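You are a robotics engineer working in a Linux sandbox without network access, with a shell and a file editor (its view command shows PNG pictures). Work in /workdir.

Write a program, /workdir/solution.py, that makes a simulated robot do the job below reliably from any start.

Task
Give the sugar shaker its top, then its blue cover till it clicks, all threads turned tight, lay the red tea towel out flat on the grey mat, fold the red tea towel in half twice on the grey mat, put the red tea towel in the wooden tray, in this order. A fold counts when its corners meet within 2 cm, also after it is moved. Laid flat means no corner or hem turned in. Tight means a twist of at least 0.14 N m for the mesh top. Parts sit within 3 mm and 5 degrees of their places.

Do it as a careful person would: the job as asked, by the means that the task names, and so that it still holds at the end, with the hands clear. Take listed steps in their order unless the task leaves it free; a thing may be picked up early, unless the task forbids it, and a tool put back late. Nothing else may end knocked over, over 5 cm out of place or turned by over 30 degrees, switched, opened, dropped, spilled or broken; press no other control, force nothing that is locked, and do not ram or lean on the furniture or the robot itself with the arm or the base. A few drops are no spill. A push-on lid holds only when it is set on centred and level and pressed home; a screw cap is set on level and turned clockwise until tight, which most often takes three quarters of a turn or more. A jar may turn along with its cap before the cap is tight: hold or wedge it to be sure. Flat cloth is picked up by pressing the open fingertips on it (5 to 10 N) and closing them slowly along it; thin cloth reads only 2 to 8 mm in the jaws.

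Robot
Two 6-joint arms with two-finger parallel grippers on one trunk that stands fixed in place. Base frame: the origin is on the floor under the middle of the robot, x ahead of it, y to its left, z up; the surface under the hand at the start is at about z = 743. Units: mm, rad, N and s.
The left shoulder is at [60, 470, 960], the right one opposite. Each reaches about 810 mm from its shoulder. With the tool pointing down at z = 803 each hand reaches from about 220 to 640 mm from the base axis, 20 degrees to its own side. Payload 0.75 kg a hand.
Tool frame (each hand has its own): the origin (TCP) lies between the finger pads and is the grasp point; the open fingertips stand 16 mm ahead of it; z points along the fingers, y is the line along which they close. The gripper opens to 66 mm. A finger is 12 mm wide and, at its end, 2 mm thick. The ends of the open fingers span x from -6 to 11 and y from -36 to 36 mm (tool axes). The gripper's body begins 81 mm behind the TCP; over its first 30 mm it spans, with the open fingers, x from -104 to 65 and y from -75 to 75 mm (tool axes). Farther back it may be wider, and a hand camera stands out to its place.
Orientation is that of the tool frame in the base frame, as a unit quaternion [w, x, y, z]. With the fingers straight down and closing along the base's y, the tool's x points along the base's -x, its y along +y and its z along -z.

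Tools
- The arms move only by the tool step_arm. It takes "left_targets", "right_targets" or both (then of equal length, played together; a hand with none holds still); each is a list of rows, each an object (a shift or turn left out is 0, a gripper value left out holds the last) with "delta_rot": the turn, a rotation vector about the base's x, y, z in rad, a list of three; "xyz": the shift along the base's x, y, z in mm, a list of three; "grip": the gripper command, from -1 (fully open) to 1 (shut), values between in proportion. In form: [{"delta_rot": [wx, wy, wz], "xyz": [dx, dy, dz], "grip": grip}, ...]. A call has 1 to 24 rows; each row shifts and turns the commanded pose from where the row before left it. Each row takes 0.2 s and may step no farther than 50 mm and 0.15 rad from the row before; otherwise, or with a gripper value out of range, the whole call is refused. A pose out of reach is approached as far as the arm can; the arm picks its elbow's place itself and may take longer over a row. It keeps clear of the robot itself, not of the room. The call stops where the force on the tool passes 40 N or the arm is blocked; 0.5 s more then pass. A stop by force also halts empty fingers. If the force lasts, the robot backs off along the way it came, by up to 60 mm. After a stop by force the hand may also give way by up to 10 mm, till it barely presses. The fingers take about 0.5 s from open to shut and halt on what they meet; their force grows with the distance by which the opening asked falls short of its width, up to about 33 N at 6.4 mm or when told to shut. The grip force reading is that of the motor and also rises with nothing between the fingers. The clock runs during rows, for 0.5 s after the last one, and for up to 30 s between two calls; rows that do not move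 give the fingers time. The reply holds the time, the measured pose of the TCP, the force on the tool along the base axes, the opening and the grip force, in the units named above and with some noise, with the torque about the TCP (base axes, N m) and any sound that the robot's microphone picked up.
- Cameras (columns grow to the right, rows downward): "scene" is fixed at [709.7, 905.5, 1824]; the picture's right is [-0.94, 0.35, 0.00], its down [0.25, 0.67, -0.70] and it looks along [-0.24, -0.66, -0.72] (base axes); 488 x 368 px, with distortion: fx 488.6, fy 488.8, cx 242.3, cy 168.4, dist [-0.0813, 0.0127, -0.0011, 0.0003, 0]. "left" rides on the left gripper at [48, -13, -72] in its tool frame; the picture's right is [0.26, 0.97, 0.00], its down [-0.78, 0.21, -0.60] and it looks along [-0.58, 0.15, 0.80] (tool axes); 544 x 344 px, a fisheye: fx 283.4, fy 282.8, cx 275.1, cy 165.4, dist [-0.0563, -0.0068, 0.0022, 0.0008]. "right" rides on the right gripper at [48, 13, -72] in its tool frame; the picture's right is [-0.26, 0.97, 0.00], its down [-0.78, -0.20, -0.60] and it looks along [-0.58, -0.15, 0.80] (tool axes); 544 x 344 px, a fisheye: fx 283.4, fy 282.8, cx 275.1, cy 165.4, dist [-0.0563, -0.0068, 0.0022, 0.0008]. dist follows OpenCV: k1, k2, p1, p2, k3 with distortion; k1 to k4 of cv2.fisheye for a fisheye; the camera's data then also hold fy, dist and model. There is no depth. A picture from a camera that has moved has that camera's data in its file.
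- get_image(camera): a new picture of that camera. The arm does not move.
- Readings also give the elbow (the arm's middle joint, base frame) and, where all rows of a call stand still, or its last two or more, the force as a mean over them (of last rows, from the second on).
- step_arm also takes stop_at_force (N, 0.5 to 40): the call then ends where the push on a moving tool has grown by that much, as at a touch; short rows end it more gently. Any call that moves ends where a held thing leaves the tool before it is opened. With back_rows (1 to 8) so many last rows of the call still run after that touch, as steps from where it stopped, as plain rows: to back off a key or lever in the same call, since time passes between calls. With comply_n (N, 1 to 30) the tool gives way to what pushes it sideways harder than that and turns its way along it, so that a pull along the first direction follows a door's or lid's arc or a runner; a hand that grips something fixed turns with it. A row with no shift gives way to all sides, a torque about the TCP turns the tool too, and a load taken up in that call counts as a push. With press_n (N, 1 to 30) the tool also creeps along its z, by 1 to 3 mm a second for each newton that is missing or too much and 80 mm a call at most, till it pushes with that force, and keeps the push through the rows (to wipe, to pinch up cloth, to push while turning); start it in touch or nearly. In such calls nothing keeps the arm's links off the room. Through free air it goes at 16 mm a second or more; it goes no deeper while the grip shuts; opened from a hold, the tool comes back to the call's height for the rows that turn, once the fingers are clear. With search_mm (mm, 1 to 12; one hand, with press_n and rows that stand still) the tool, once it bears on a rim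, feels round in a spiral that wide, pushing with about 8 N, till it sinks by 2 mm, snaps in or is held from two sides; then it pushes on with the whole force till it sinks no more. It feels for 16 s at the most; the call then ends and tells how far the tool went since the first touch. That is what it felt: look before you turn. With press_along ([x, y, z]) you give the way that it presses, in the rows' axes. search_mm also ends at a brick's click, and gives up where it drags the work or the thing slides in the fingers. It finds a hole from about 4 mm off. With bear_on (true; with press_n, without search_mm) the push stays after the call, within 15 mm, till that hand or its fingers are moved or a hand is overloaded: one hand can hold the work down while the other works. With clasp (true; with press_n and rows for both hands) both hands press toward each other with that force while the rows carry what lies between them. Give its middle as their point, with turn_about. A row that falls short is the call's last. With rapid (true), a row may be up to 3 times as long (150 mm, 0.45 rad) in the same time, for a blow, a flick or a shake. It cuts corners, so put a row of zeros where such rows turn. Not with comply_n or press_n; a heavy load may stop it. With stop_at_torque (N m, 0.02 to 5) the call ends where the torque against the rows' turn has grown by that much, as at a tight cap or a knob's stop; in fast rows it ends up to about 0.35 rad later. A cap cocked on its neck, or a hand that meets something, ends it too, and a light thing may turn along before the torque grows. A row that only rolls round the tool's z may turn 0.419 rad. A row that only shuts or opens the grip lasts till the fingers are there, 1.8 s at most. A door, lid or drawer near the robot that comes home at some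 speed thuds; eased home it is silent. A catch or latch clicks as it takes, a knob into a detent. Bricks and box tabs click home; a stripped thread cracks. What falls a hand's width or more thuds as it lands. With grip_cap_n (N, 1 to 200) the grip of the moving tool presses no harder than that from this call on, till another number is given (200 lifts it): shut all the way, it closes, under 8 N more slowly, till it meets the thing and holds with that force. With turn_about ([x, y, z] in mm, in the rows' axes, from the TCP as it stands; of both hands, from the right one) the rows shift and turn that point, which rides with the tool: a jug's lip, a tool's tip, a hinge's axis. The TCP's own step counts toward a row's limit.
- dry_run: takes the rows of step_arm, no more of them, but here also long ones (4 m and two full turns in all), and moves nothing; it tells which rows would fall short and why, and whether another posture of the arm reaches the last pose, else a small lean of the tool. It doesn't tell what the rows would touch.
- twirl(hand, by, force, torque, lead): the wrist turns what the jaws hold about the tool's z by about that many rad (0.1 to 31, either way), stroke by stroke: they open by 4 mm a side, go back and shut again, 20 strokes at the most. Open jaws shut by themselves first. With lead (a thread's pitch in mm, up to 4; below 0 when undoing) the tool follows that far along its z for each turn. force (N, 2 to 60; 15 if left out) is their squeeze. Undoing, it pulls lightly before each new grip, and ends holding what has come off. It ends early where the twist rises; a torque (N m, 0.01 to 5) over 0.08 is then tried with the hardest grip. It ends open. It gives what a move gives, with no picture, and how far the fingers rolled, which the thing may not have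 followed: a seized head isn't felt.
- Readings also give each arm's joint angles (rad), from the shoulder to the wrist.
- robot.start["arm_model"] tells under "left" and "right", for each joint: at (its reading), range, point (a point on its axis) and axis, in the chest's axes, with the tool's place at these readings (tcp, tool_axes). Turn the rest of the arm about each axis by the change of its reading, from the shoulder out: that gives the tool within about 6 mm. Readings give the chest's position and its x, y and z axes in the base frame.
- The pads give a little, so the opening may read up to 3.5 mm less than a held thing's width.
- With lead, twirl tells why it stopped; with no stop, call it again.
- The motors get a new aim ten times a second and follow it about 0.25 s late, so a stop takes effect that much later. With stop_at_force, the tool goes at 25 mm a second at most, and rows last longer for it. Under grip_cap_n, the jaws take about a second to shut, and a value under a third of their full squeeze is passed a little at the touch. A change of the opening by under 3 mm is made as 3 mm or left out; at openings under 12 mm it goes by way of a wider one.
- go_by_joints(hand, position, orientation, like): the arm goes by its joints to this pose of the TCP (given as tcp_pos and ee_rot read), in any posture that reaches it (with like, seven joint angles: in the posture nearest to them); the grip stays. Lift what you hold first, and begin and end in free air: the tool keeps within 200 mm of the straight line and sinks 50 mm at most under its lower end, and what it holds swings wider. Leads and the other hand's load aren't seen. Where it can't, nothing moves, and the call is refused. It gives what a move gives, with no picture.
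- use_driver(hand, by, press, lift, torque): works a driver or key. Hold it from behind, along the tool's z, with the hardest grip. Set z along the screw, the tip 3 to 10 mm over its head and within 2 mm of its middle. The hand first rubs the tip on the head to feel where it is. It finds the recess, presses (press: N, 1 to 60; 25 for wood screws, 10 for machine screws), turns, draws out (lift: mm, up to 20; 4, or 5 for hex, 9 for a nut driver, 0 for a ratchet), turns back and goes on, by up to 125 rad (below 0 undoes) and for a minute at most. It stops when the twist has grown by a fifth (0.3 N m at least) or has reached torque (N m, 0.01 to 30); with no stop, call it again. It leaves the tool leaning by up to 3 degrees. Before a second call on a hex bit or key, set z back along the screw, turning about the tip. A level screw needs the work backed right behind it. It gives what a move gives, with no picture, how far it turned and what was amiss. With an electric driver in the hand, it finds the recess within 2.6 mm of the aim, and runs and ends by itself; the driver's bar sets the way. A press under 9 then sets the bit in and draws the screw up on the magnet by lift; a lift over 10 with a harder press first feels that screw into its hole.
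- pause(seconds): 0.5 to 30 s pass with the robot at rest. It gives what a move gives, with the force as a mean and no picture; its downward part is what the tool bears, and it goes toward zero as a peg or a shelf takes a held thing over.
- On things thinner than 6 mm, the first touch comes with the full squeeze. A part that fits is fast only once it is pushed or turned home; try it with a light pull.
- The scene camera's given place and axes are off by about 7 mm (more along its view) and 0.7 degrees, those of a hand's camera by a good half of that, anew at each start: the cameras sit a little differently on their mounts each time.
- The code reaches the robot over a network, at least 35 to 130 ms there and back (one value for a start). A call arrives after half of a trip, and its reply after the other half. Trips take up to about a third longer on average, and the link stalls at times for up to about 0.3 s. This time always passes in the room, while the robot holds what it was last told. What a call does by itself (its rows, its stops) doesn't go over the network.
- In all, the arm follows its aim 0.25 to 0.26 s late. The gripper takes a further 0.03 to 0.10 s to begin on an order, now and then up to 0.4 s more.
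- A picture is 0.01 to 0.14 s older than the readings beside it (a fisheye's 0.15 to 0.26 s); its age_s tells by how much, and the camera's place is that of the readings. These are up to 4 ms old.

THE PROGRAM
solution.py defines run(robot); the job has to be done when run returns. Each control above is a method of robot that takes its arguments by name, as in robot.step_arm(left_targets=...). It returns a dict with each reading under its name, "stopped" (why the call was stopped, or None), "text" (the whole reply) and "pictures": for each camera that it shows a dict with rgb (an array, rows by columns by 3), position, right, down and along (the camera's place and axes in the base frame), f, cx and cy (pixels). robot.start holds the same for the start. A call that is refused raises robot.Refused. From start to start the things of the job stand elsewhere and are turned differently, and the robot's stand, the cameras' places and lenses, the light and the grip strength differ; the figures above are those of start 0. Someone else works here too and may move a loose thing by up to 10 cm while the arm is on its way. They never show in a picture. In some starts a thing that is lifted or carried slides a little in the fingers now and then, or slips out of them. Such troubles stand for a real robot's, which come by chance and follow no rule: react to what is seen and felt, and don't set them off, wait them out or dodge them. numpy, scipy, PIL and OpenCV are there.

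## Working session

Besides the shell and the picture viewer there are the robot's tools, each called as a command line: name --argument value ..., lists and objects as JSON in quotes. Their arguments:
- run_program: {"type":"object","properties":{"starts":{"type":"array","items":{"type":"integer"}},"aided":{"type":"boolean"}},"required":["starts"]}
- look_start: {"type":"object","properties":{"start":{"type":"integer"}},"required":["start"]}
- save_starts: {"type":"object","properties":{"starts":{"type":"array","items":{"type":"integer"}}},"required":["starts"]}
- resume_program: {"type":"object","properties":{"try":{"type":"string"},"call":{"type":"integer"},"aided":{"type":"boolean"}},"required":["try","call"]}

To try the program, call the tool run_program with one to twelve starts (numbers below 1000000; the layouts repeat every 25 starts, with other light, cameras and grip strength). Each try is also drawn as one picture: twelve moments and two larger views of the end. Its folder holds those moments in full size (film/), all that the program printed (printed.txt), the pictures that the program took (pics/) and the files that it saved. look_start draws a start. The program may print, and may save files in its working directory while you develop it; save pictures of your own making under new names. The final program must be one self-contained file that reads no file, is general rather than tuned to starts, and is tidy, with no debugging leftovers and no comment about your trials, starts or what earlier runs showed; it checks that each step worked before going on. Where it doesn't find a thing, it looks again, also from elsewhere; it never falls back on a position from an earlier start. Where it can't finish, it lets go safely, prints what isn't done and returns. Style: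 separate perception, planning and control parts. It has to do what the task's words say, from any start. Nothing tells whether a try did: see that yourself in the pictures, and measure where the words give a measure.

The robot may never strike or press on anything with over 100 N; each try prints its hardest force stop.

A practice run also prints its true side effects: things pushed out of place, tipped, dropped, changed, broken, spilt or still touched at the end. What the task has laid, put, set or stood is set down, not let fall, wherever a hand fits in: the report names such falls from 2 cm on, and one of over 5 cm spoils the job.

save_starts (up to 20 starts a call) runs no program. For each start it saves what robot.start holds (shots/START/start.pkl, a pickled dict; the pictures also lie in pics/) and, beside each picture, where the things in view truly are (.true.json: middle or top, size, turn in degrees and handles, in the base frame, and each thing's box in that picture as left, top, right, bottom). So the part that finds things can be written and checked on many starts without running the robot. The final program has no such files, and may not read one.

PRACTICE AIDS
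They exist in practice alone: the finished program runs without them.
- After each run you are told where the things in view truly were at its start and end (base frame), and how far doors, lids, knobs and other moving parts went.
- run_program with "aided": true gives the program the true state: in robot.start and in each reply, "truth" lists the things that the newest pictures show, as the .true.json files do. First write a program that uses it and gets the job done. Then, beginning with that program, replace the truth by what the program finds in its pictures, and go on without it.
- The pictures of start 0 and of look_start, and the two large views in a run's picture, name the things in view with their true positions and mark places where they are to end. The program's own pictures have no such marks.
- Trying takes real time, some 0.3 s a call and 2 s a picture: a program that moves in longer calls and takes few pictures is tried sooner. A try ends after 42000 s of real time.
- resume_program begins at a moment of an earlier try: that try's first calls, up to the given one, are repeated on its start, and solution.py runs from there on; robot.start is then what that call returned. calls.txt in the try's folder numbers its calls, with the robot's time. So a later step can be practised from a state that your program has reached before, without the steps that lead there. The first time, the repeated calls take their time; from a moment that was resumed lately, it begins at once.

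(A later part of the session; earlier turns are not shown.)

```bash
cd /workdir && cat src/68_cloth.py src/70_spread.py
```

```text
# ======================================================================================
# Planning: handling cloth
# ======================================================================================

PINCH_FORCE = 7.0
FIRM_GRIP = 14.0
THINNEST_GRIP, THICKEST_GRIP = 0.05, 25.0
DOWN = [0.0, 0.0, -1.0]


def holds_cloth(arm):
    return THINNEST_GRIP < arm.opening < THICKEST_GRIP


def through(*stations):
    return {hand: [station[hand] for station in stations] for hand in stations[0]}


def pinch_pose(arm, point, closing):
    """Both fingertips on the table round a point, closing along a heading; None if out of reach."""
    azimuth = min(closing + np.pi / 2, closing - np.pi / 2, key=lambda angle: abs(wrap(angle - arm.bearing(point))))
    for lean in np.arange(0.0, 0.85, 0.05):
        pose = tip_pose(at_height(point, MAT_Z + 2), tool_pose(np.zeros(3), azimuth, lean))
        if arm.reaches(pose) and arm.reaches(shifted(pose, 50 * UP)):
            return pose
    return None


def pinch_inside(cloth, arm, opening):
    """The pinch nearest to the middle of the towel that has both fingertips well on the cloth."""
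    closing = arm.bearing(cloth.centre) + np.pi / 2
    offsets = np.mgrid[-90:91:3.0, -90:91:3.0].reshape(2, -1).T
    pads = np.array(list(itertools.product((-opening / 2, 0, opening / 2), (-4, 4))))
    depth = cloth.depth(cloth.centre + offsets[:, None] + pads @ turn(closing * UP)[:2, :2].T).min(1)
    return pinch_pose(arm, cloth.centre + offsets[np.argmin(length(offsets) + 5 * np.clip(12 - depth, 0, None))], closing)


def press_through(rig, rows, force):
    """Plays rows while pressing down, and goes on where cloth that shifts between the closing fingers ends a call."""
    while all(rows.values()):
        stop = re.search(r"row (\d+).*left the tool", rig.send(rows, press_n=force, press_along=DOWN)["stopped"] or "")
        if stop is None:
            break
        rows = {hand: part[max(int(stop[1]), 1):] for hand, part in rows.items()}


def slide_fingers(rig, shifts, start, end, force, count=10):
    """Changes the opening slowly while the fingertips press down and each hand makes its shift."""
    openings = np.linspace(start, end, count + 1)[1:]
    press_through(rig, {hand: [{"xyz": (shift / count + 0.001 * UP).tolist(), "grip": grip_for(opening)} for opening in openings]
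                        + [{"xyz": [0.0, 0.0, 0.0]}] * 2 for hand, shift in shifts.items()}, force)


def touch_down(rig, poses, opening, force):
    """Sets the fingertips on the cloth and presses."""
    rig.move({hand: shifted(pose, 50 * UP) for hand, pose in poses.items()}, grip=grip_for(opening))
    rig.settle({hand: shifted(pose, 15 * UP) for hand, pose in poses.items()}, tolerance=2.5, speed=120.0)
    rig.move(poses, speed=60.0)
    rig.hold_still(list(poses), [None] * 3, press_n=force, press_along=DOWN)


def pinch(rig, poses, opening, force=PINCH_FORCE, shifts=None):
    """Presses the open fingertips on the cloth and closes them slowly along it; lets go again unless all hands hold it."""
    hands = list(poses)
    if any(pose is None for pose in poses.values()):
        return False
    touch_down(rig, poses, opening, force)
    slide_fingers(rig, shifts or dict.fromkeys(hands, np.zeros(3)), opening, 0.0, force)
    for arm in [rig.arms[hand] for hand in hands] * 2:
        if arm.squeeze < FIRM_GRIP:
            rig.hold_still([arm.hand], [grip_for(arm.opening + 4), SHUT, None])
    held = all(holds_cloth(rig.arms[hand]) for hand in hands)
    if not held:
        let_go(rig, hands, opening)
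    return held


def carry_cloth(rig, goals, holding, speed=170.0, **options):
    """A move that fails if one of the holding hands loses the towel or does not arrive."""
    stopped = rig.move(goals, speed=speed, **options)["stopped"]
    if not all(holds_cloth(rig.arms[hand]) for hand in holding):
        raise Failure("the towel slipped out of the fingers")
    if stopped:
        rig.move({hand: goal[-1] if isinstance(goal, list) else goal for hand, goal in goals.items()}, speed=speed)
    for hand in set(holding) & set(goals):
        rig.arms[hand].confirm(goals[hand])


def lifted(rig, hands, height):
    return {hand: rig.arms[hand].leaned(rig.arms[hand].tip + height * UP, rig.arms[hand].pose) for hand in hands}


def let_go(rig, hands, opening):
    rig.hold_still(hands, [grip_for(opening)])
    rig.move(lifted(rig, hands, 80.0), speed=120.0)

# ======================================================================================
# Planning: spreading the towel
# ======================================================================================

HANG_POINT = np.array([390.0, 0.0, 1310.0])
HANGING_ROLL = -2.4
CATCH_Z = 860.0
FIRST_DROP = 330.0
LONGEST_DROP = 475.0
CATCH_INSET = 20.0
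CORNER_OPENING = 44.0
CORNER_MARGINS = np.array([12.0, 9.0])
BEFORE_TABLE = -205.0
MAT_MARGIN = 16.0
DOG_EAR = 6.5
STRETCH_INSET = 22.0
STRETCH_FORCE = 3.0
OVERDRAW = np.array([6.0, 8.0])
OVERHANG = 42.0
FARTHEST_TOUCH = 705.0

# A hold on a corner: the angle from the tool's azimuth to the corner's bisector, how far inside the long and the short
# hem it is, and whether the cloth is pinched up into a ridge.
Hold = collections.namedtuple("Hold", "angle inset ridged")
CAUGHT = Hold(0.0, np.array([13.0, 20.0]), False)


def side_by_side(x, y, z, span, lean):
    return {hand: facing(hand, [x, y + SIDE[hand] * span / 2, z], lean) for hand in HANDS}


def hanging(hand, inward, roll, place=HANG_POINT, lean=1.4):
    """A hand that holds the towel up, rolled as far as the wrist goes so that a corner caught from below hangs unbent."""
    roll *= 1 - 0.3 * (inward - 0.92)
    return tip_pose(place, tool_pose(np.zeros(3), -SIDE[hand] * inward, lean, -SIDE[hand] * roll))


def half_hanging(arm, roll, goal):
    """The pose half way between holding the towel from above and hanging it up, half way to the goal."""
    return hanging(arm.hand, 0.8, 0.6 * roll, (arm.tip + goal) / 2, 0.9)


def catch_lowest_corner(rig, holder, roll, drop):
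    """Takes the hanging towel's lowest corner edge-on with the free hand; gives its distance from the grip."""
    catcher, grip = other(holder), HANG_POINT.copy()

    def turns(share):
        return np.radians(10 + 85 * share), np.radians(80 + 40 * share)

    def towel_frame(share):
        return frame(grip, turn(-SIDE[holder] * turns(share)[0] * UP))

    def holder_pose(share):
        return hanging(holder, turns(share)[0], roll, grip)

    def catching(share, tip, setback):
        pose = facing(catcher, carry(towel_frame(share), tip) + CATCH_INSET * UP, 1.3, turns(share)[1])
        return shifted(pose, -setback * unit(at_height(pose[:3, 2], 0)))

    def watching(share, tip, swing, distance):
        pose = facing(catcher, np.zeros(3), 0.95, turns(share)[1] + swing)
        eye = carry(towel_frame(share), tip) + 50 * UP - distance * unit(at_height(pose[:3, 2], 0))
        return shifted(pose, eye - carry(pose, rig.calibration.seats[catcher][:3, 3]))

    def sightings(tip, stations, distance):
        """Looks from stations (share of the turn, swing round the tip); gives the tip and the sheet's heading."""
        eyes, guesses, widths = [], [], []
        for share, swing in stations:
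            for further, aside in ((0.0, 0.0), (50.0, 0.0), (30.0, 40.0), (30.0, -40.0)):
                aim = at_height(np.clip(tip, -70, 70), np.clip(tip[2] - further, -LONGEST_DROP - 15, -200))
                view = watching(share, aim, swing, distance + further) @ frame([0.0, aside, 0.0])
                carry_cloth(rig, {holder: holder_pose(share), catcher: view}, [holder], rest=6)
                camera, to_towel = rig.look(catcher, hide_arms=False), inverse(towel_frame(share))
                found = lowest_tip(camera, at_height(carry(towel_frame(share), aim), grip[2]))
                if found is not None:
                    eyes.append(carry(to_towel, camera.position))
                    guesses.append(carry(to_towel, found[0]))
                    widths.append(found[1] / length(found[0] - camera.position))
                    tip = meeting_point(eyes, guesses)
                    break
        if len(eyes) < 2 or length(tip[:2]) > 200 or not 150 < -tip[2] < LONGEST_DROP + 50:
            raise Failure("the hanging towel's lowest corner was not seen")
        return tip, sheet_heading([heading(tip - eye) for eye in eyes], np.array(widths) * length(tip - np.array(eyes)))

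    rig.hold_still([catcher], [OPEN])
    tip, sheet = sightings(-drop * UP, [(share, 0.0) for share in (0.9, 0.5, 0.1)], 270.0)
    edge_on = min(np.linspace(0, 1, 21), key=lambda share: abs(np.sin(SIDE[holder] * sum(turns(share)) - sheet)))
    crosswise = np.clip(edge_on + (0.6 if edge_on < 0.5 else -0.6), 0, 1)
    grip[2] = np.clip(CATCH_Z - tip[2], grip[2] - 100, grip[2])
    for share in (edge_on, edge_on, crosswise, crosswise):
        while share > 0.5 and not rig.arms[catcher].reaches(watching(share, tip, 0.0, 230.0)):
            share -= 0.05
        swing = 0.38 if share < 0.42 and rig.arms[catcher].reaches(watching(share, tip, 0.38, 250.0)) else -0.38
        carry_cloth(rig, {holder: holder_pose(share), catcher: watching(share, tip, swing, 250.0)}, [holder], rest=4)
        tip = sightings(tip, [(share, swing), (share, 0.0)], 230.0)[0]
        rig.move({catcher: catching(share, tip, 110.0)})
        rig.settle({catcher: [catching(share, tip, 70.0), catching(share, tip, -18.0)]}, tolerance=4.0, speed=120.0)
        rig.hold_still([catcher], [SHUT, None, None])
        if holds_cloth(rig.arms[catcher]):
            rig.arms[catcher].hold = CAUGHT
            return length(tip)
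        rig.hold_still([catcher], [OPEN])
        rig.move({catcher: catching(share, tip, 110.0)})
    raise Failure("the hanging towel's lowest corner was missed")


def bring_level(rig, holder, roll, span):
    """Brings both hands, each with its corner, to the same height."""
    catcher, level = other(holder), side_by_side(HANG_POINT[0], 0.0, 1100.0, 0.75 * span, 0.3)
    carry_cloth(rig, through({holder: half_hanging(rig.arms[holder], roll, level[holder][:3, 3]),
                              catcher: blend(rig.arms[catcher].pose, level[catcher], 0.5)}, level), HANDS)


def hand_over(rig, holder, roll):
    """Leaves the towel to the other hand, which hangs it up."""
    taker, aside = other(holder), facing(holder, [HANG_POINT[0], SIDE[holder] * 300, 1080], 0.6)
    rig.hold_still([holder], [OPEN])
    carry_cloth(rig, {holder: aside}, [taker])
    carry_cloth(rig, {taker: [half_hanging(rig.arms[taker], roll, HANG_POINT), hanging(taker, 1.5, roll)]}, [taker])


def holding_corner(arm, tip, inward):
    """The pose in which a held corner points along a level direction into the towel."""
    return arm.leaned(tip, tool_pose(np.zeros(3), heading(inward) - arm.hold.angle))


def pinch_corners(rig, end, corners):
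    """Pinches corners of the far (end 1) or near (-1) long hem along that hem, while the inner fingers stay put."""
    poses, shifts = {}, {}
    for hand, corner in corners.items():
        hem, side = (level_direction(heading(corner.inward) + sign * end * SIDE[hand] * np.pi / 4) for sign in (1, -1))
        shifts[hand] = CORNER_OPENING / 2 * hem
        poses[hand] = pinch_pose(rig.arms[hand], corner.tip + (CORNER_MARGINS @ [side, hem] + shifts[hand])[:2], heading(hem))
    if not pinch(rig, poses, CORNER_OPENING, shifts=shifts):
        return False
    for hand, corner in corners.items():
        azimuth = heading(poses[hand][:3, 1]) - np.pi / 2
        rig.arms[hand].hold = Hold(heading(corner.inward) - azimuth, CORNER_MARGINS + [2.0, CORNER_OPENING], True)
    return True


def take_corner(rig, hand, corner, ends=(1, 1, 1)):
    """Pinches a corner after a close look at it; the ends say along which of its hems each try closes."""
    for end in ends:
        corner = ClothMap(look_down(rig, {hand: corner.tip + 30 * corner.inward}, 200.0)).corner(corner.tip, corner.inward)
        if pinch_corners(rig, end, {hand: corner}):
            return
    raise Failure("the fingers closed without the towel")


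def take_by_middle(rig, cloth):
    hand = nearest_hand(rig, cloth.centre)
    retire(rig, [other(hand)])
    if not pinch(rig, {hand: pinch_inside(cloth, rig.arms[hand], 44.0)}, 44.0):
        raise Failure("the fingers closed without the towel")
    return hand, FIRST_DROP


def take_by_corner(rig, cloth):
    hand, corner = min(itertools.product(HANDS, cloth.corners().values()),
                       key=lambda pair: 2 * pair[1].bluntness + ((rig.arms[pair[0]].distance(pair[1].tip) - 420) / 50) ** 2)
    retire(rig, [other(hand)])
    take_corner(rig, hand, corner, (1, -1, 1))
    return hand, LONGEST_DROP


def lift_towel(rig, cloth):
    """Picks the towel up, a heap by its middle and else by a corner, and hangs it up; gives the hand and the drop."""
    hand = nearest_hand(rig, cloth.centre)
    retire(rig, [other(hand)])
    cloth = ClothMap(cloth.cameras + look_twice(rig, hand, cloth.centre, 320.0), MAT_Z + 10)
    if cloth.share < 0.04:
        raise Failure("the towel is not where it was seen")
    first, second = (take_by_middle, take_by_corner) if cloth.share < 0.48 else (take_by_corner, take_by_middle)
    try:
        hand, drop = first(rig, cloth)
    except Failure:
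        hand, drop = second(rig, cloth)
    arm = rig.arms[hand]
    carry_cloth(rig, {hand: [lifted(rig, [hand], 130.0)[hand],
                             facing(hand, at_height((arm.tip + HANG_POINT) / 2, 1150.0), 1.0, 1.2),
                             hanging(hand, 1.5, 0.0)]}, [hand])
    return hand, drop


def lay_diagonal(rig, span):
    """Draws the towel by its taut diagonal onto the mat, so that both free corners show; the hands keep hold."""
    x, y = rig.calibration.mat[0] - MAT_SIZE[0] / 2 + MAT_MARGIN, max(rig.calibration.mat[1], 0.0)

    def station(x, height):
        return {hand: holding_corner(arm, [x, y + SIDE[hand] * (span - 4) / 2, MAT_Z + height], [0, -SIDE[hand]])
                for hand, arm in rig.arms.items()}

    carry_cloth(rig, through(station(450.0, 320.0), station(600.0, 275.0)), HANDS, rest=2)
    carry_cloth(rig, through(station(570.0, 235.0), station(x + 60, 40.0), station(x, 14.0)), HANDS, speed=140.0, rest=2)


def flaps(camera, grips):
    """Of a towel doubled between two grips: the free end of each hand's long hem, and how surely its flap is on top."""
    long, short = TOWEL_SIZE[::-1] ** 2 / length(TOWEL_SIZE)
    ends, scores = {}, dict.fromkeys(HANDS, 0.0)
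    for hand in HANDS:
        along = unit(grips[other(hand)] - grips[hand])
        across = SIDE[hand] * np.array([-along[1], along[0]])
        held = grips[hand] - CATCH_INSET * along
        try:
            ends[hand] = ClothMap([camera]).corner(held + long * along + 0.92 * np.sqrt(long * short) * across,
                                                   -across - 0.2 * along, 90.0)
        except Failure:
            continue
        hem = ends[hand].tip - held
        scores[hand] = stripes_along(camera, held + 0.28 * hem, held + 0.68 * hem, -SIDE[hand] * unit([-hem[1], hem[0]]))
    return ends, scores


def take_upper_flap(rig, favoured):
    """Moves one hand from the laid diagonal to the free corner on top; gives the other hand and whether it worked."""
    grips = {hand: arm.tip[:2] for hand, arm in rig.arms.items()}
    scores = flaps(rig.look("scene"), grips)[1]
    keeper = max(HANDS, key=lambda hand: scores[hand] + 0.1 * (hand == favoured))
    free = other(keeper)
    let_go(rig, [free], 44.0)
    ends, scores = flaps(look_down(rig, {free: (grips[free] + grips[keeper]) / 2 + [110.0, 0.0]}, 300.0)[0], grips)
    if keeper not in ends or scores[keeper] < max(scores[free], 0.2):
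        return keeper, False
    take_corner(rig, free, ends[keeper])
    return keeper, TOWEL_SIZE[0] < length(rig.arms[keeper].tip - rig.arms[free].tip) < TOWEL_SIZE[1]


def take_long_hem(rig, holder, drop):
    """Changes hands at the hanging towel's lowest corner till a diagonal is held, and from it gets a long hem."""
    roll, favoured = 0.0, None
    for count in range(7):
        span = catch_lowest_corner(rig, holder, roll, drop)
        bring_level(rig, holder, roll, span)
        holder = other(holder)
        if count and span > TOWEL_SIZE[1] + 30:
            lay_diagonal(rig, min(span, LONGEST_DROP) - CATCH_INSET)
            holder, taken = take_upper_flap(rig, favoured)
            if taken:
                return
            favoured = other(holder)
            carry_cloth(rig, lifted(rig, [holder], 200.0), [holder])
        roll, drop = HANGING_ROLL, LONGEST_DROP
        hand_over(rig, other(holder), roll)
    raise Failure("no long hem of the towel was caught")


def towel_place(rig):
    """The frame of the spread towel's middle: on the mat, as near to the robot's middle as its margin lets it."""
    slack, mat = (MAT_SIZE - TOWEL_SIZE) / 2 - MAT_MARGIN, mat_frame(rig.calibration.mat)
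    return mat @ frame([-slack[0], np.clip(-mat[1, 3], -slack[1], slack[1]), 0.0])


def lay_by_hem(rig, end):
    """Hangs the towel up by the held hem and draws it out flat: by the far hem over the table's edge, or by the near one."""
    place, finish = towel_place(rig), end * TOWEL_SIZE[0] / 2

    def station(x, height):
        return {hand: holding_corner(arm, carry(place, [x - end * arm.hold.inset[0],
                                                        SIDE[hand] * (TOWEL_SIZE[1] / 2 - arm.hold.inset[1]), height]),
                                     [-end, -SIDE[hand]])
                for hand, arm in rig.arms.items()}

    carry_cloth(rig, through(lifted(rig, HANDS, 70.0), station(-20.0, 230.0), station(-20.0, 310.0)), HANDS)
    if end > 0:
        route = [(BEFORE_TABLE + 12, 300.0), (BEFORE_TABLE + 12, 70.0), (BEFORE_TABLE + 120, 50.0)]
    else:
        route = [(min(220.0, 650.0 - place[0, 3]), 285.0), (125.0, 245.0), (40.0, 185.0)]
    carry_cloth(rig, through(*[station(*point) for point in route + [(finish - 30 * end, 35.0), (finish, 12.0)]]), HANDS,
                speed=140.0)
    rig.settle(station(finish, 12.0), tolerance=3.0, speed=60.0)
    rig.move(station(finish, 4.0), speed=60.0)
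    rig.hold_still(HANDS, [grip_for(12.0)])
    slide_fingers(rig, {hand: arm.hold.ridged * SIDE[hand] * CORNER_OPENING / 2 * place[:3, 1] for hand, arm in rig.arms.items()},
                  12.0, CORNER_OPENING + 4, 2.0, 8)
    rig.move(lifted(rig, HANDS, 80.0), speed=120.0)


def find_towel(rig):
    """A rough map of the towel: by the scene camera, or else by the hands' cameras."""
    retire(rig, HANDS)
    for y in (None, 420.0, 200.0):
        cameras = ([rig.look("scene")] if y is None else
                   look_down(rig, {hand: np.array([470.0, SIDE[hand] * y]) for hand in HANDS}, 380.0))
        try:
            cloth = ClothMap(cameras, MAT_Z + 15)
        except Failure:
            continue
        if cloth.share > 0.07:
            return cloth
    raise Failure("the red towel was not found")


def survey(rig, place, *stations):
    """Maps the towel from above; each station gives a point of the place's frame for each hand that looks."""
    rise(rig, list(stations[0]), 860.0)
    return ClothMap([camera for station in stations for camera in
                     look_down(rig, {hand: carry(place, [*point, 0.0]) for hand, point in station.items()}, 230.0)])


def bluntest(corners):
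    return max(corner.bluntness for corner in corners.values())


def lies_flat(rig, cloth, corners):
    """Whether the towel fills its whole rectangle, and that on the mat."""
    place, miss = fit_rectangle(corners, TOWEL_SIZE)
    tips = carry(inverse(mat_frame(rig.calibration.mat)), [at_height(corner.tip, MAT_Z) for corner in corners.values()])
    return (miss < 7.5 and bluntest(corners) < DOG_EAR and cloth.dent(place, TOWEL_SIZE) < 10
            and np.all(np.abs(tips[:, :2]) < MAT_SIZE / 2 + 12))


def hem_flaws(corners):
    """For both long hems: how much is missing of their length and of their corners."""
    return {end: abs(size - TOWEL_SIZE[1]) + 2 * max(corners[end, hand].bluntness for hand in HANDS)
            for end, size in zip((1, -1), side_lengths(corners)[1])}


def draw_over_edges(rig, corners):
    """Slides the towel past each edge of the mat and back, so that the edge catches and opens what is tucked under."""
    place, mat = fit_rectangle(corners, TOWEL_SIZE)[0], mat_frame(rig.calibration.mat)
    points = {hand: carry(place, [0.0, 0.3 * SIDE[hand] * TOWEL_SIZE[1], 3.0]) for hand in HANDS}
    tips, trips = np.array([at_height(corner.tip, MAT_Z) for corner in corners.values()]), []
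    for axis, sign in itertools.product((0, 1), (1, -1)):
        way = sign * mat[:3, axis]
        hindmost = max(np.sort(tips @ way)[2] - OVERHANG, *(point @ way + 8 for point in points.values()))
        steps = [step for step in np.arange(0.0, mat[:3, 3] @ way + MAT_SIZE[axis] / 2 - hindmost, 2.0)
                 if all(arm.distance(points[hand] + step * way) < FARTHEST_TOUCH for hand, arm in rig.arms.items())]
        trips.append(max(steps, default=0.0) * way)
    poses = {hand: upright(arm, points[hand]) for hand, arm in rig.arms.items()}
    for trip in trips + [np.zeros(3)]:
        poses = {hand: arm.leaned(points[hand] + trip, poses[hand]) for hand, arm in rig.arms.items()}
    touch_down(rig, poses, 0.0, STRETCH_FORCE)
    for trip, sign in itertools.product(trips, (1, -1)):
        slide_fingers(rig, dict.fromkeys(HANDS, sign * trip), 0.0, 0.0, STRETCH_FORCE, 12)
    rig.move(lifted(rig, HANDS, 80.0), speed=120.0)


def stretch_diagonal(rig, corners):
    """Draws the ends of the slacker diagonal apart under the fingertips."""
    end = min((1, -1), key=lambda end: length(corners[end, "left"].tip - corners[-end, "right"].tip))
    place, poses, shifts = blend(fit_rectangle(corners, TOWEL_SIZE)[0], towel_place(rig), 0.25), {}, {}
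    for hand, arm in rig.arms.items():
        corner, signs = corners[end * SIDE[hand], hand], np.array([end, 1.0]) * SIDE[hand]
        point = at_height(corner.tip + STRETCH_INSET * corner.inward, MAT_Z + 3)
        poses[hand] = arm.leaned(point, upright(arm, point))
        shifts[hand] = carry(place, [*signs * (TOWEL_SIZE / 2 + OVERDRAW), 0.0]) - at_height(corner.tip, MAT_Z)
    touch_down(rig, poses, 0.0, STRETCH_FORCE)
    slide_fingers(rig, shifts, 0.0, 0.0, STRETCH_FORCE)
    rig.move(lifted(rig, HANDS, 80.0), speed=120.0)


def smooth_towel(rig):
    """Opens and stretches the towel, or lays it anew by its better hem, till it is flat; gives its map."""
    end, lays, remedies = 1, 0, []
    while True:
        cloth = survey(rig, towel_place(rig), *({hand: (x, SIDE[hand] * y) for hand in HANDS} for x, y in ((115, 185), (-125, 165))))
        if cloth.share < 0.75:
            raise Failure("the towel did not open")
        corners = cloth.corners()
        if lies_flat(rig, cloth, corners):
            return cloth
        shortfall = np.max(TOWEL_SIZE - np.min(side_lengths(corners), axis=1))
        turned_in = bluntest(corners) >= DOG_EAR or shortfall > (11 if remedies else 22)
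        if len(remedies) < 5 and fit_rectangle(corners, TOWEL_SIZE)[1] < 52:
            remedies.append(draw_over_edges if turned_in and draw_over_edges not in remedies[-1:] else stretch_diagonal)
            remedies[-1](rig, corners)
            continue
        flaws = hem_flaws(corners)
        end = end if flaws[end] + 8 < flaws[-end] else -end
        if lays == 3 or flaws[end] > 45:
            raise Failure("the towel did not come to lie flat")
        lays, remedies = lays + 1, []
        if pinch_corners(rig, end, {hand: corners[end, hand] for hand in HANDS}):
            lay_by_hem(rig, end)


def spread_towel(rig):
    """Lays the towel out flat on the mat; gives its map."""
    take_long_hem(rig, *lift_towel(rig, find_towel(rig)))
    lay_by_hem(rig, 1)
    return smooth_towel(rig)


def put_towel_down(rig):
    """Lays the towel on the mat if a hand holds it up, lets go and takes the hands away."""
    idle, arm = sorted(rig.arms.values(), key=lambda arm: (holds_cloth(arm), arm.opening < THICKEST_GRIP, arm.tip[2]))
    hand, place = arm.hand, towel_place(rig)
    rig.hold_still([idle.hand], [OPEN])
    retire(rig, [idle.hand])
    if arm.opening < THICKEST_GRIP and arm.tip[2] > MAT_Z + 30:
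        rise(rig, [hand], 1100.0)
        rig.roll(hand, -arm.joints[5])
        route = [at_height(place[:3, 3] * [0.9, 0, 0], 1100.0), carry(place, [0.0, SIDE[hand] * 160, 15.0])]
        rig.move({hand: [arm.leaned(point, upright(arm, point)) for point in route]}, speed=170.0)
    rig.hold_still([hand], [OPEN])
    retire(rig, HANDS)
```

```bash
cd /workdir && cat src/50_control.py src/60_setup.py; cat dev/foldstat.py dev/st.sh; ls runs | tail -30
```

```text
# ======================================================================================
# Control
# ======================================================================================

OPEN, SHUT = -1.0, 1.0
FULL_OPENING = 66.0
ROW_TIME = 0.2
PRESS_LEAD = 10.0


def grip_for(opening):
    return float(np.clip(1 - 2 * opening / FULL_OPENING, OPEN, SHUT))


def read_pose(reply, hand):
    w, x, y, z = reply[hand + "_ee_rot"]
    return frame(reply[hand + "_tcp_pos"], Rotation.from_quat([x, y, z, w]).as_matrix())


class Arm:
    """One arm: its true pose, and commands that make up for its joints' friction and sag."""

    def __init__(self, hand, calibration):
        self.hand, self.calibration, self.chain = hand, calibration, calibration.chains[hand]
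        self.lead = np.zeros(6)
        self.joints = None
        self.hold = None

    def read(self, reply):
        self.joints = np.array(reply[self.hand + "_joint angles"])[Chain.JOINTS]
        self.reading = read_pose(reply, self.hand)
        self.opening = reply[self.hand + "_grip_width"]
        self.squeeze = reply[self.hand + "_grasp_force"]
        self.moment = np.array(reply[self.hand + "_moment"])

    @property
    def pose(self):
        return self.calibration.correction(self.hand, self.joints) @ self.reading

    @property
    def position(self):
        return self.pose[:3, 3]

    @property
    def tip(self):
        return carry(self.pose, TIP)

    def balls(self):
        """Centres and radii of balls that together enclose the arm."""
        joints = self.chain.links(self.joints + self.calibration.offsets[self.hand])[2]
        links = np.vstack([np.linspace(joints[1], joints[2], 7), np.linspace(joints[2], joints[4], 7)])
        return (np.vstack([links, carry(self.pose, HAND_BALLS[:, :3])]),
                np.r_[np.full(7, 65.0), np.full(7, 50.0), HAND_BALLS[:, 3]])

    def bearing(self, point):
        """The direction from this arm's shoulder to a point."""
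        return heading(np.asarray(point)[:2] - self.chain.shoulder[:2])

    def distance(self, point):
        return length(np.asarray(point)[:2] - self.chain.shoulder[:2])

    def joints_for(self, goal):
        """Joint angles for a pose in the usual posture, and the miss in mm."""
        waist = self.chain.home[0] + self.chain.axes[0, 2] * wrap(self.bearing(goal[:3, 3])
                                                                  - self.bearing(self.chain.points[4]))
        return self.chain.solve(goal, np.array([waist, 0.4, 1.5, 0.0, 1.1, 0.0]))

    def reaches(self, goal):
        joints, miss = self.joints_for(goal)
        return miss < 0.5 and joints[1] < 1.14 and joints[2] > 0.6 and abs(joints[5]) < 2.9

    def sweep(self, goal):
        """Poses on the way to a goal along which all joints turn evenly, so that the wrist does not flip over."""
        return [self.chain.pose(joints) for joints in np.linspace(self.joints, self.joints_for(goal)[0], 9)[1:-1]] + [goal]

    def confirm(self, goal):
        """Fails if the tool has ended far from a pose, or from the last of a list."""
        distance, angle = pose_gap(self.pose, goal[-1] if isinstance(goal, list) else goal)
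        if distance > 35 or angle > 0.5:
            raise Failure(f"the {self.hand} arm did not get where it was sent")

    def leaned(self, tip, axes):
        """The pose with the fingertips at a point, leaned outward from these axes as far as the reach asks."""
        hinge = np.cross(level_direction(self.bearing(tip)), UP)
        for lean in np.arange(0.0, 1.7, 0.05):
            pose = tip_pose(tip, turn(hinge * lean) @ axes[:3, :3])
            if self.reaches(pose):
                return pose
        raise Failure(f"a place is out of the {self.hand} arm's reach")

    def friction_and_sag(self, joints):
        radius = self.distance(self.chain.links(joints)[2][4])
        return (np.array([0.0025, 0.008 + 2.3e-5 * radius, 0.007, 0.0015, 0.003, 0.002]),
                np.array([0.0, 0.004 - 3.7e-5 * radius, -0.005, 0.0, 0.0, 0.0]))

    def rebase(self, push):
        """Notes that the robot has set its commanded pose this far beyond the measured one."""
        command = self.chain.solve(shifted(self.chain.pose(self.joints), push), self.joints)[0]
        self.lead = command - self.joints - self.friction_and_sag(self.joints)[1]

    def rows(self, poses):
        """The shifts and turns, one for each pose, that take the tool through these true poses."""
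        offsets = self.calibration.offsets[self.hand]
        joints, lead = self.joints, self.lead
        aim = self.chain.pose(joints + lead + self.friction_and_sag(joints)[1])
        steps = []
        for pose in poses:
            wanted = self.chain.solve(pose, joints + offsets)[0] - offsets
            friction, sag = self.friction_and_sag(wanted)
            lead = np.clip(lead + (wanted - joints) * np.maximum(friction / 0.002, 1.0), -friction, friction)
            command = self.chain.pose(wanted + lead + sag)
            steps.append(np.r_[command[:3, 3] - aim[:3, 3], turn_vector(command[:3, :3] @ aim[:3, :3].T)])
            joints, aim = wanted, command
        self.plan = (self.joints, joints, lead)
        return np.array(steps)

    def review(self):
        """Updates the joints' lead after the planned rows have run."""
        before, wanted, lead = self.plan
        friction = self.friction_and_sag(wanted)[0]
        moved = self.joints - before
        sliding = (np.abs(moved) > 0.004) & (moved * lead > 0)
        self.lead = np.where(sliding, np.sign(lead) * friction,
                             np.clip(lead + wanted - self.joints, -friction, friction))


class Rig:
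    """Both arms and the cameras, in true base coordinates."""

    def __init__(self, robot):
        self.robot, start = robot, robot.start
        chest = np.array(start["chest position"])
        chains = {hand: Chain(start["arm_model"][hand], chest) for hand in HANDS}
        seats = {hand: inverse(read_pose(start, hand)) @ Camera(start["pictures"][hand]).pose for hand in HANDS}
        self.calibration = Calibration(chains, seats)
        self.arms = {hand: Arm(hand, self.calibration) for hand in HANDS}
        self.steady = True
        self.clicked = False
        self.note(start)

    def call(self, control, **arguments):
        try:
            return getattr(self.robot, control)(**arguments)
        except self.robot.Refused as refusal:
            raise Failure(f"the robot refused a call: {refusal}") from refusal

    def note(self, reply):
        self.clicked |= any(line.startswith("heard") and ("snap" in line or "click" in line)
                            for line in reply.get("text", "").splitlines())
        for arm in self.arms.values():
            arm.read(reply)
        return reply

    def pause(self, seconds=0.5):
        self.steady = True
        return self.note(self.call("pause", seconds=seconds))

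    def shot(self, name):
        """An uncorrected picture with the joint angles that go with it."""
        if not self.steady:
            self.pause()
        camera = Camera(self.call("get_image", camera=name)["pictures"][name])
        if name == "scene":
            return name, camera, None
        camera.mask_fingers(camera.pose @ inverse(self.calibration.seat(name)), self.arms[name].opening)
        return name, camera, self.arms[name].joints

    def look(self, name, hide_arms=True):
        camera = self.calibration.corrected(*self.shot(name))
        for hand in HANDS:
            if hide_arms and hand != name:
                camera.mask_balls(*self.arms[hand].balls())
        return camera

    def send(self, rows, **options):
        """Plays rows (lists of dicts by hand) in as many calls as needed; ends at a stop."""
        count = len(next(iter(rows.values())))
        self.steady = False
        for first in range(0, count, 24):
            targets = {hand + "_targets": part[first:first + 24] for hand, part in rows.items()}
            reply = self.note(self.call("step_arm", **targets, **options))
            if reply["stopped"]:
                break
        for arm in (self.arms[hand] for hand in rows):
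            if reply["stopped"]:
                arm.rebase(np.zeros(3))
            elif "press_n" in options:
                arm.rebase(PRESS_LEAD * unit(options.get("press_along", arm.reading[:3, 2])))
        return reply

    def move(self, goals, speed=200.0, grip=None, rest=0, **options):
        """Moves hands in straight lines to a pose each, or through equally long lists of poses."""
        routes = {hand: [self.arms[hand].pose] + (goal if isinstance(goal, list) else [goal])
                  for hand, goal in goals.items()}
        poses = {hand: [] for hand in routes}
        for leg in range(1, len(next(iter(routes.values())))):
            gaps = np.array([pose_gap(route[leg - 1], route[leg]) for route in routes.values()]).max(0)
            count = max(1, int(np.ceil(max(gaps[0] / (speed * ROW_TIME), gaps[1] / min(0.13, speed / 600)) - 0.1)))
            for hand, route in routes.items():
                poses[hand] += [blend(route[leg - 1], route[leg], (k + 1) / count) for k in range(count)]
        steps = {hand: self.arms[hand].rows(part) for hand, part in poses.items()}
        sizes = np.max([np.maximum(length(part[:, :3]) / 49.0, length(part[:, 3:]) / 0.147)
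                        for part in steps.values()], axis=0)
        rows = {hand: [] for hand in steps}
        for hand, part in steps.items():
            for step, pieces in zip(part, np.maximum(np.ceil(sizes), 1).astype(int)):
                rows[hand] += [{"xyz": (step[:3] / pieces).tolist(), "delta_rot": (step[3:] / pieces).tolist()}] * pieces
            rows[hand] += [{"xyz": [0.0, 0.0, 0.0]}] * rest
            if grip is not None:
                rows[hand] = [dict(row, grip=grip) for row in rows[hand]]
        reply = self.send(rows, **options)
        for hand in routes:
            if not reply["stopped"] and "press_n" not in options:
                self.arms[hand].review()
        self.steady = rest >= 2 and not reply["stopped"]
        return reply

    def settle(self, goals, tolerance=1.5, speed=200.0, grip=None):
        """Moves hands to poses and corrects what is left of the way; gives the largest miss in mm."""
        for attempt in range(4):
            self.move(goals, speed=speed if attempt == 0 else 50.0, grip=grip, rest=2)
            gaps = {hand: pose_gap(self.arms[hand].pose, goal[-1] if isinstance(goal, list) else goal)
                    for hand, goal in goals.items()}
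            misses = {hand: max(gap[0], 100 * gap[1]) for hand, gap in gaps.items()}
            goals = {hand: goal[-1] if isinstance(goal, list) else goal
                     for hand, goal in goals.items() if misses[hand] > tolerance}
            if not goals:
                break
        return max(misses.values())

    def roll(self, hand, angle, step=0.4, **options):
        """Turns a tool about its own axis; positive is clockwise as the hand sees it."""
        count = max(1, int(np.ceil(abs(angle) / step)))
        row = {"delta_rot": (self.arms[hand].reading[:3, 2] * angle / count).tolist()}
        return self.send({hand: [row] * count}, **options)

    def untangle(self, hand, pose):
        """Takes an arm in free air to a pose by its joints, which restores the usual posture."""
        arm = self.arms[hand]
        x, y, z, w = Rotation.from_matrix(pose[:3, :3]).as_quat()
        like = np.insert(arm.joints_for(pose)[0], 2, 0.0)
        self.note(self.call("go_by_joints", hand=hand, position=pose[:3, 3].tolist(), orientation=[w, x, y, z],
                            like=like.tolist()))
        self.steady = False
        arm.rebase(np.zeros(3))

    def hold_still(self, hands, grips, **options):
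        """Rows without a shift, one for each grip value (None keeps the grip)."""
        rows = [{"xyz": [0.0, 0.0, 0.0]} if grip is None else {"grip": grip} for grip in grips]
        return self.send({hand: rows for hand in hands}, **options)

# ======================================================================================
# Planning: getting ready
# ======================================================================================

TRAVEL_Z = 960.0


def rest_pose(hand):
    return tool_pose([340.0, SIDE[hand] * 600.0, 1020.0], SIDE[hand] * 0.3)


def viewing_pose(rig, hand, eye, target, azimuth):
    """The tool pose that puts its camera at the eye, aimed at the target, with the fingers toward the azimuth."""
    along = unit(np.asarray(target, float) - eye)
    right = unit(np.cross(level_direction(azimuth), along))
    camera = frame(eye, np.array([right, np.cross(along, right), along]).T)
    return camera @ inverse(rig.calibration.seats[hand])


def facing(hand, tip, lean, inward=np.pi / 2):
    """A pose in which the hand points from its own side toward the other hand's."""
    return tip_pose(tip, tool_pose(np.zeros(3), -SIDE[hand] * inward, lean))


def nearest_hand(rig, point):
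    return min(HANDS, key=lambda hand: rig.arms[hand].distance(point))


def overlooking(rig, hand, target, height, swing=0.0, ahead=0.3):
    """A pose for a picture of a place on the table; the camera aims past it by a share of its height."""
    arm = rig.arms[hand]
    azimuth = arm.bearing(target) + swing
    target = at_height(target, MAT_Z)
    for setback in (0.35, 0.6, 0.9, 1.3):
        eye = target + height * (UP - setback * level_direction(azimuth))
        pose = viewing_pose(rig, hand, eye, target + ahead * height * level_direction(azimuth), azimuth)
        if arm.reaches(pose):
            break
    return pose


def look_down(rig, targets, height, swing=0.0, ahead=0.3):
    """Pictures from above of one place for each hand; an arm whose wrist has flipped over is put right first."""
    retire(rig, [hand for hand in targets if abs(rig.arms[hand].joints[3]) > 2.3])
    rig.move({hand: overlooking(rig, hand, target, height, swing, ahead) for hand, target in targets.items()},
             grip=OPEN, rest=3)
    return [rig.look(hand) for hand in targets]


def look_twice(rig, hand, target, height):
    """Two pictures of one place that make up for what the fingers hide."""
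    return [look_down(rig, {hand: target}, height, swing, ahead)[0] for swing, ahead in ((-0.4, 0.1), (0.4, 0.4))]


def rise(rig, hands, z=TRAVEL_Z - 40):
    """Lifts hands to a height, drawing them back where the reach asks, and unwinds their wrists."""
    lifts = {}
    for hand in hands:
        arm = rig.arms[hand]
        lift = shifted(arm.pose, UP * max(z - arm.position[2], 0))
        while arm.chain.solve(lift, arm.joints)[1] > 0.5 and arm.distance(lift[:3, 3]) > 500:
            lift = shifted(lift, -15 * level_direction(arm.bearing(lift[:3, 3])))
        lifts[hand] = lift
    if any(pose_gap(lifts[hand], rig.arms[hand].pose)[0] > 5 for hand in hands):
        rig.move(lifts, speed=200.0)
    for hand in hands:
        if abs(rig.arms[hand].joints[5]) > 1.6 and abs(rig.arms[hand].joints[3]) < 0.8:
            rig.roll(hand, -rig.arms[hand].joints[5])


def retire(rig, hands):
    """Lifts hands and takes them out to their sides, in the usual posture."""
    hands = [hand for hand in hands if pose_gap(rig.arms[hand].pose, rest_pose(hand))[0] > 25]
    if hands:
        rise(rig, hands)
        rig.move({hand: rest_pose(hand) for hand in hands}, speed=240.0)
    for hand in hands:
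        if abs(rig.arms[hand].joints[3]) > 1.5 or pose_gap(rig.arms[hand].pose, rest_pose(hand))[1] > 0.3:
            rig.untangle(hand, rest_pose(hand))


def calibrate(rig):
    """Finds the mat and calibrates the arms and cameras on it."""
    calibration = rig.calibration
    retire(rig, HANDS)
    shots = [rig.shot("scene")]
    calibration.mat = find_mat([shots[0][1]])
    if calibration.mat is None:
        rig.move({hand: tool_pose([330.0, SIDE[hand] * 260.0, 1080.0], -SIDE[hand] * 1.1) for hand in HANDS}, rest=2)
        calibration.mat = find_mat([rig.shot(hand)[1] for hand in HANDS])
    if calibration.mat is None:
        raise Failure("the grey mat was not found")
    centre = at_height(calibration.mat, MAT_Z)
    stations = [(0, 330, 330, 0.0), (-170, 290, 250, 0.5), (-220, 170, 330, 0.0), (-150, 170, 210, -0.5),
                (-70, 210, 320, -0.6), (-40, 240, 200, 0.0), (20, 300, 250, 0.4)]
    for x, y, z, twist in stations:
        goals = {}
        for hand in HANDS:
            eye = centre + [x, SIDE[hand] * (y + 20), z]
            target = centre + [0.2 * x, 0.2 * SIDE[hand] * y, 0]
            goals[hand] = viewing_pose(rig, hand, eye, target, heading(target - eye) + SIDE[hand] * twist)
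        rig.move(goals, speed=240.0, rest=3)
        shots += [rig.shot(hand) for hand in HANDS]
    agreeing = np.array(calibration.fit(shots))
    if min(np.median(agreeing[1::2]), np.median(agreeing[2::2])) < 20:
        raise Failure("the hand cameras could not be calibrated on the mat")

import re,glob,sys,numpy as np
rows=[]
for r in sys.argv[1:]:
  for f in sorted(glob.glob(f'/workdir/runs/{r}_*/log.txt')):
    cur=None;last=None
    for l in open(f):
        if '>>' not in l: continue
        m=re.search(r'TRUE (\[\[.*?\]\])',l); c=np.array(eval(m.group(1))) if m else None
        if 'SURVEY miss' in l: last=c
        if 'FLAT' in l:
            m0=last.mean(0); order=[int(np.argmax((last-m0)[:,:2]@d)) for d in ([-1,-1],[1,-1],[1,1],[-1,1])]
            cur=[order,f.split('/')[3][:3]+'_'+f.split('start')[1].split('/')[0]]; rows.append(cur)
        elif cur is not None:
            o=cur[0]
            if 'STRIP' in l: cur.append('R'+str((c[o[0]]-c[o[1]])[:2].tolist()).replace(' ','')+' L'+str((c[o[3]]-c[o[2]])[:2].tolist()).replace(' ',''))
            elif 'SURVEY  ' in l: cur.append('| '+' '.join(str((c[k]-c[o[3]])[:2].tolist()).replace(' ','') for k in o[:3])+' s'+l.split('spread ')[1].strip())
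            elif 'GAP' in l: cur.append('g'+re.search(r'GAP (\d+)',l).group(1))
            elif 'Setback' in l: cur.append('X '+l.split('Setback: ')[1].strip()[-14:]); cur=None
            elif 'DONE' in l: cur.append('DONE')
for r in sorted(rows,key=lambda r:(r[0],r[1])): print(''.join(map(str,r[0])),*r[1:])
#!/bin/bash
cd /workdir/dev
python3 laystat.py $1; python3 foldstat.py $1; timeout 500 python3 tuckstat.py $1 2>&1 | cut -c1-700; grep -h PRINT ../runs/$1*/log.txt | sed 's/.*PRINT//' | sort | uniq -c
114_start277
114_start278
114_start279
114_start280
114_start281
114_start282
114_start283
114_start284
114_start285
114_start286
115_start254
116_start280
117_start280
118_start280
119_start280
120_start280
121_start280
122_start280
123_start300
123_start301
123_start302
123_start303
123_start304
123_start338
124_start304
124_start305
124_start307
124_start308
124_start326
124_start338
```

```bash
cd /workdir/dev && python3 foldstat.py 083 084 085 086 | cut -c1-220; cat kinkstat.py; grep -n "def persist" -A25 ../src/*.py
```

```text
0123 084_214 R[-7,-2] L[-2,-2] | [8,-6] [10,-9] [0,3] s15.7 g20 X rs do not meet
0123 084_216 R[-8,-5] L[-1,-6] | [4,9] [5,5] [1,6] s10.6 g4 X t is turned in
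0123 084_217 R[-3,1] L[-2,0] | [3,3] [1,4] [3,0] s6.2 g6 | [-5,1] [-7,2] [0,0] s8.3 g4 DONE
0123 084_219 R[-4,1] L[-4,1] | [3,-3] [4,-16] [3,-1] s16.6 g14 X t is turned in
0123 084_220 R[-3,4] L[-2,4] | [2,-2] [-1,-2] [1,-3] s7.5 g6 | [5,-5] [0,-5] [3,-1] s11.4 g6 DONE
0123 084_221 R[-3,-2] L[-2,0] | [7,1] [3,2] [2,0] s8.7 g5 | [5,-3] [-2,-2] [0,0] s7.7 g8 DONE
0123 084_223 R[-3,-1] L[-4,-2] | [10,4] [8,3] [4,1] s11.9 g3 | [2,3] [0,4] [-1,0] s6.2 g2 DONE
0123 084_224 R[-3,-3] L[-1,3] | [5,0] [2,-2] [1,-3] s13.9 g8 | [0,-1] [1,-2] [1,-2] s12.0 g4 X ithin the tray
0123 085_225 R[-4,-2] L[-6,-1] | [8,-3] [2,-5] [5,1] s9.9 g11 | [7,-3] [0,-7] [0,1] s9.7 g8 DONE
0123 085_226 R[-4,-3] L[-1,-4] | [-3,4] [-6,-7] [1,4] s13.7 g5 X t is turned in
0123 085_228 R[-3,0] L[-2,-1] | [1,-1] [-1,-15] [2,0] s15.3 g8 X t is turned in
0123 085_228 R[-3,-1] L[-4,0] | [6,1] [3,-3] [3,0] s9.3 g4
0123 085_229 R[-4,2] L[-3,3] | [7,-4] [6,-6] [2,-3] s11.4 g13 | [3,0] [1,1] [3,-1] s10.4 g4 DONE
0123 085_232 R[-5,-3] L[0,0] | [-7,-47] [-11,-64] [-1,2] s67.0 g7 X t is turned in
0123 085_234 R[-2,-4] L[-2,-4] | [10,0] [8,-6] [1,4] s12.4 g4 | [9,-3] [2,-2] [-3,0] s13.0 g10 DONE
0123 086_239 R[-4,4] L[-4,2] | [5,-4] [5,-8] [3,-1] s10.2 g10 | [5,-5] [2,-2] [1,0] s12.2 g6 DONE
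0123 086_240 R[-1,0] L[-4,3] | [7,3] [-5,7] [3,-3] s14.5 g5 | [-3,-2] [-6,-5] [2,0] s9.4 g10 DONE
0123 086_242 R[-2,-5] L[1,-3] | [-2,8] [-7,8] [-2,2] s16.2 g10 | [-3,-8] [-6,-11] [-1,-3] s17.3 g10 DONE
0123 086_243 R[-1,2] L[-3,0] | [6,-2] [0,-30] [3,0] s30.3 g6 X t is turned in
0123 086_243 R[-2,2] L[-3,1] | [5,-5] [3,-36] [3,-2] s36.9 g19 X rs do not meet
0123 086_245 R[-8,-3] L[-3,-1] | [6,-7] [5,-35] [2,1] s36.2 g17 X rs do not meet
0123 086_245 R[-3,-1] L[-20,-20] | [19,23] [14,2] [21,18] s30.4 g4 X t is turned in
0123 086_250 R[-4,1] L[0,0] | [0,1] [-5,-27] [1,-1] s28.5 g4 X t is turned in
0123 086_250 R[-2,2] L[-3,2] | [6,-6] [-5,-32] [3,-2] s33.1 g16 X rs do not meet
1032 084_215 R[-1,2] L[-3,1] | [5,-13] [-1,1] [3,-2] s15.5 g15 X t is turned in
1032 084_218 R[-2,-1] L[-1,-1] | [5,-1] [-3,8] [2,2] s13.0 g17 X rs do not meet
1032 084_222 R[-2,-3] L[4,15] | [3,-6] [-1,6] [0,-2] s12.8 g15 | [4,-1] [-6,-4] [2,-1] s10.9 g9 DONE
1032 085_227 R[-3,0] L[-2,-1] | [6,2] [-8,13] [4,1] s17.9 g20 X rs do not meet
1032 085_230 R[-10,3] L[-2,1] | [8,-5] [-1,7] [2,-1] s15.3 g19 X rs do not meet
1032 085_231 R[-4,4] L[-3,-1] | [1,-4] [-6,6] [4,1] s13.0 g15 | [9,-8] [-2,-13] [0,0] s14.1 g12 DONE
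1032 085_233 R[-3,1] L[-3,1] | [5,-3] [-4,8] [3,0] s14.4 g19 X rs do not meet
1032 085_235 R[-3,1] L[-2,2] | [4,3] [-1,5] [2,-1] s6.8 g10 | [-4,0] [-5,-3] [1,-1] s6.3 g2 DONE
1032 085_263 R[-2,-1] L[12,17] | [4,0] [-3,5] [-13,-16] s24.6 g12 | [5,-7] [3,-11] [15,-16] s22.0 g8 DONE
1032 086_236 R[-3,-1] L[-4,0] | [0,5] [-14,16] [4,1] s22.8 g22 X rs do not meet
1032 086_236 R[-5,-3] L[-3,-3] | [2,-13] [0,8] [3,2] s23.8 g18 X rs do not meet
1032 086_243 R[-1,-3] L[-2,-2] | [-4,-2] [-14,13] [3,3] s20.9 g23 X rs do not meet
1032 086_244 R[-2,-2] L[-3,-3] | [8,-1] [0,5] [3,3] s10.4 g14 | [7,-2] [2,-7] [-1,1] s10.1 g7 DONE
1032 086_246 R[-6,2] L[-3,-1] | [2,1] [-4,7] [4,1] s10.0 g12 | [0,-4] [-6,-6] [0,2] s10.0 g11 DONE
1032 086_247 R[-4,-3] L[-2,0] | [2,2] [-4,7] [2,2] s9.8 g12 | [0,-3] [-5,-5] [-1,0] s8.5 g11 DONE
2301 084_219 R[-4,-1] L[-1,1]
2301 086_250 R[-6,-2] L[-5,-1] | [7,-3] [8,-12] [3,2] s14.9 g8 X t is turned in
2301 086_250 R[-2,0] L[-4,2] | [2,6] [-3,4] [3,-3] s9.9 g5 | [7,-11] [-6,-14] [2,-1] s15.3 g14 DONE
3210 084_215 R[-6,0] L[-3,-1] | [5,-4] [0,4] [2,2] s9.6 g10
3210 084_218 R[-2,2] L[-1,4] | [3,7] [-15,17] [2,-5] s27.8 g23 X rs do not meet
3210 085_226 R[-6,-4] L[-2,-3] | [6,1] [4,4] [2,3] s7.3 g10 | [1,4] [0,3] [-2,2] s5.7 g4 DONE
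3210 085_227 R[-5,-1] L[-1,-2] | [5,6] [2,10] [1,3] s10.6 g10 | [-7,3] [-9,2] [-3,1] s9.7 g3 DONE
3210 085_230 R[-5,1] L[-1,2] | [6,5] [0,11] [1,-2] s13.2 g10 | [-4,2] [-10,-1] [1,0] s11.2 g8 DONE
3210 085_233 R[-6,-1] L[-1,0] | [0,7] [-8,15] [1,1] s17.0 g15 | [-6,-5] [-12,-8] [-1,1] s14.7 g17 X rs do not meet
3210 086_236 R[-4,0] L[-1,1] | [4,3] [-6,13] [2,-1] s15.3 g15 | [-5,-2] [-12,-9] [0,1] s15.7 g16 X rs do not meet
3210 086_236 R[-2,-1] L[0,0] | [-1,-20] [-29,-46] [0,1] s55.4 g18 X rs do not meet
3210 086_243 R[-4,-2] L[3,0] | [-1,1] [-7,7] [1,3] s11.1 g3 | [5,-18] [-1,-20] [0,-4] s20.0 g15 DONE
import re,glob,sys,numpy as np
n=0
for f in sorted(glob.glob('/workdir/runs/*/log.txt')):
    if int(f.split('/')[3][:3])<int(sys.argv[1]): continue
    seq=[];hi=0
    for l in open(f):
        if '>>' not in l: continue
        m=re.search(r'SURVEY miss.*TRUE (\[\[.*?\]\])',l)
        if m:
            c=np.array(eval(m.group(1))); k=''.join(str(i) for i in range(4) if c[i,2]>=753); seq.append('['+k+']'); hi+=bool(k)
        elif 'stretch_diag' in l: seq.append('s')
        elif 'draw_over' in l: seq.append('d')
        elif 'lay_by_hem' in l: seq.append('L'+l.split()[-1])
        elif 'FLAT' in l: seq.append('F')
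        elif 'Setback' in l: seq.append(' X ')
    n+=bool(seq)
    if hi>=2: print(f.split('/')[3],''.join(seq))
print(n)
../src/65_shaker.py:262:def persist(rig, step, tries, recover=put_back):
../src/65_shaker.py-263-    """Runs a step, which is told how many tries have failed, until it works; a picture that defies measuring fails it too."""
../src/65_shaker.py-264-    for count in range(tries):
../src/65_shaker.py-265-        try:
../src/65_shaker.py-266-            return step(count)
../src/65_shaker.py-267-        except (Failure, ValueError, cv2.error) as failure:
../src/65_shaker.py-268-            print("Setback:", failure)
../src/65_shaker.py-269-            with contextlib.suppress(Failure):
../src/65_shaker.py-270-                recover(rig)
../src/65_shaker.py-271-            if count == tries - 1:
../src/65_shaker.py-272-                raise Failure(failure) from failure
../src/65_shaker.py-273-
../src/65_shaker.py-274-
../src/65_shaker.py-275-def fetch_part(rig, parts, goal, hints=()):
../src/65_shaker.py-276-    """Finds one of the parts and stands it at the goal; gives which it is, its foot and where it was found."""
../src/65_shaker.py-277-    found, hints = [], list(hints)
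../src/65_shaker.py-278-
../src/65_shaker.py-279-    def step(count):
../src/65_shaker.py-280-        if count:
../src/65_shaker.py-281-            hints[:0] = [arm.position for arm in rig.arms.values() if abs(arm.position[1]) < 560] + found[-1:]
../src/65_shaker.py-282-        part, foot = find_part(rig, parts, hints)
../src/65_shaker.py-283-        found.append(foot)
../src/65_shaker.py-284-        if length((foot - goal)[:2]) > 12:
../src/65_shaker.py-285-            move_part(rig, part, foot, foot_at(rig, part, goal))
../src/65_shaker.py-286-            foot = foot_at(rig, part, goal)
../src/65_shaker.py-287-        return part, foot, found[0]
```

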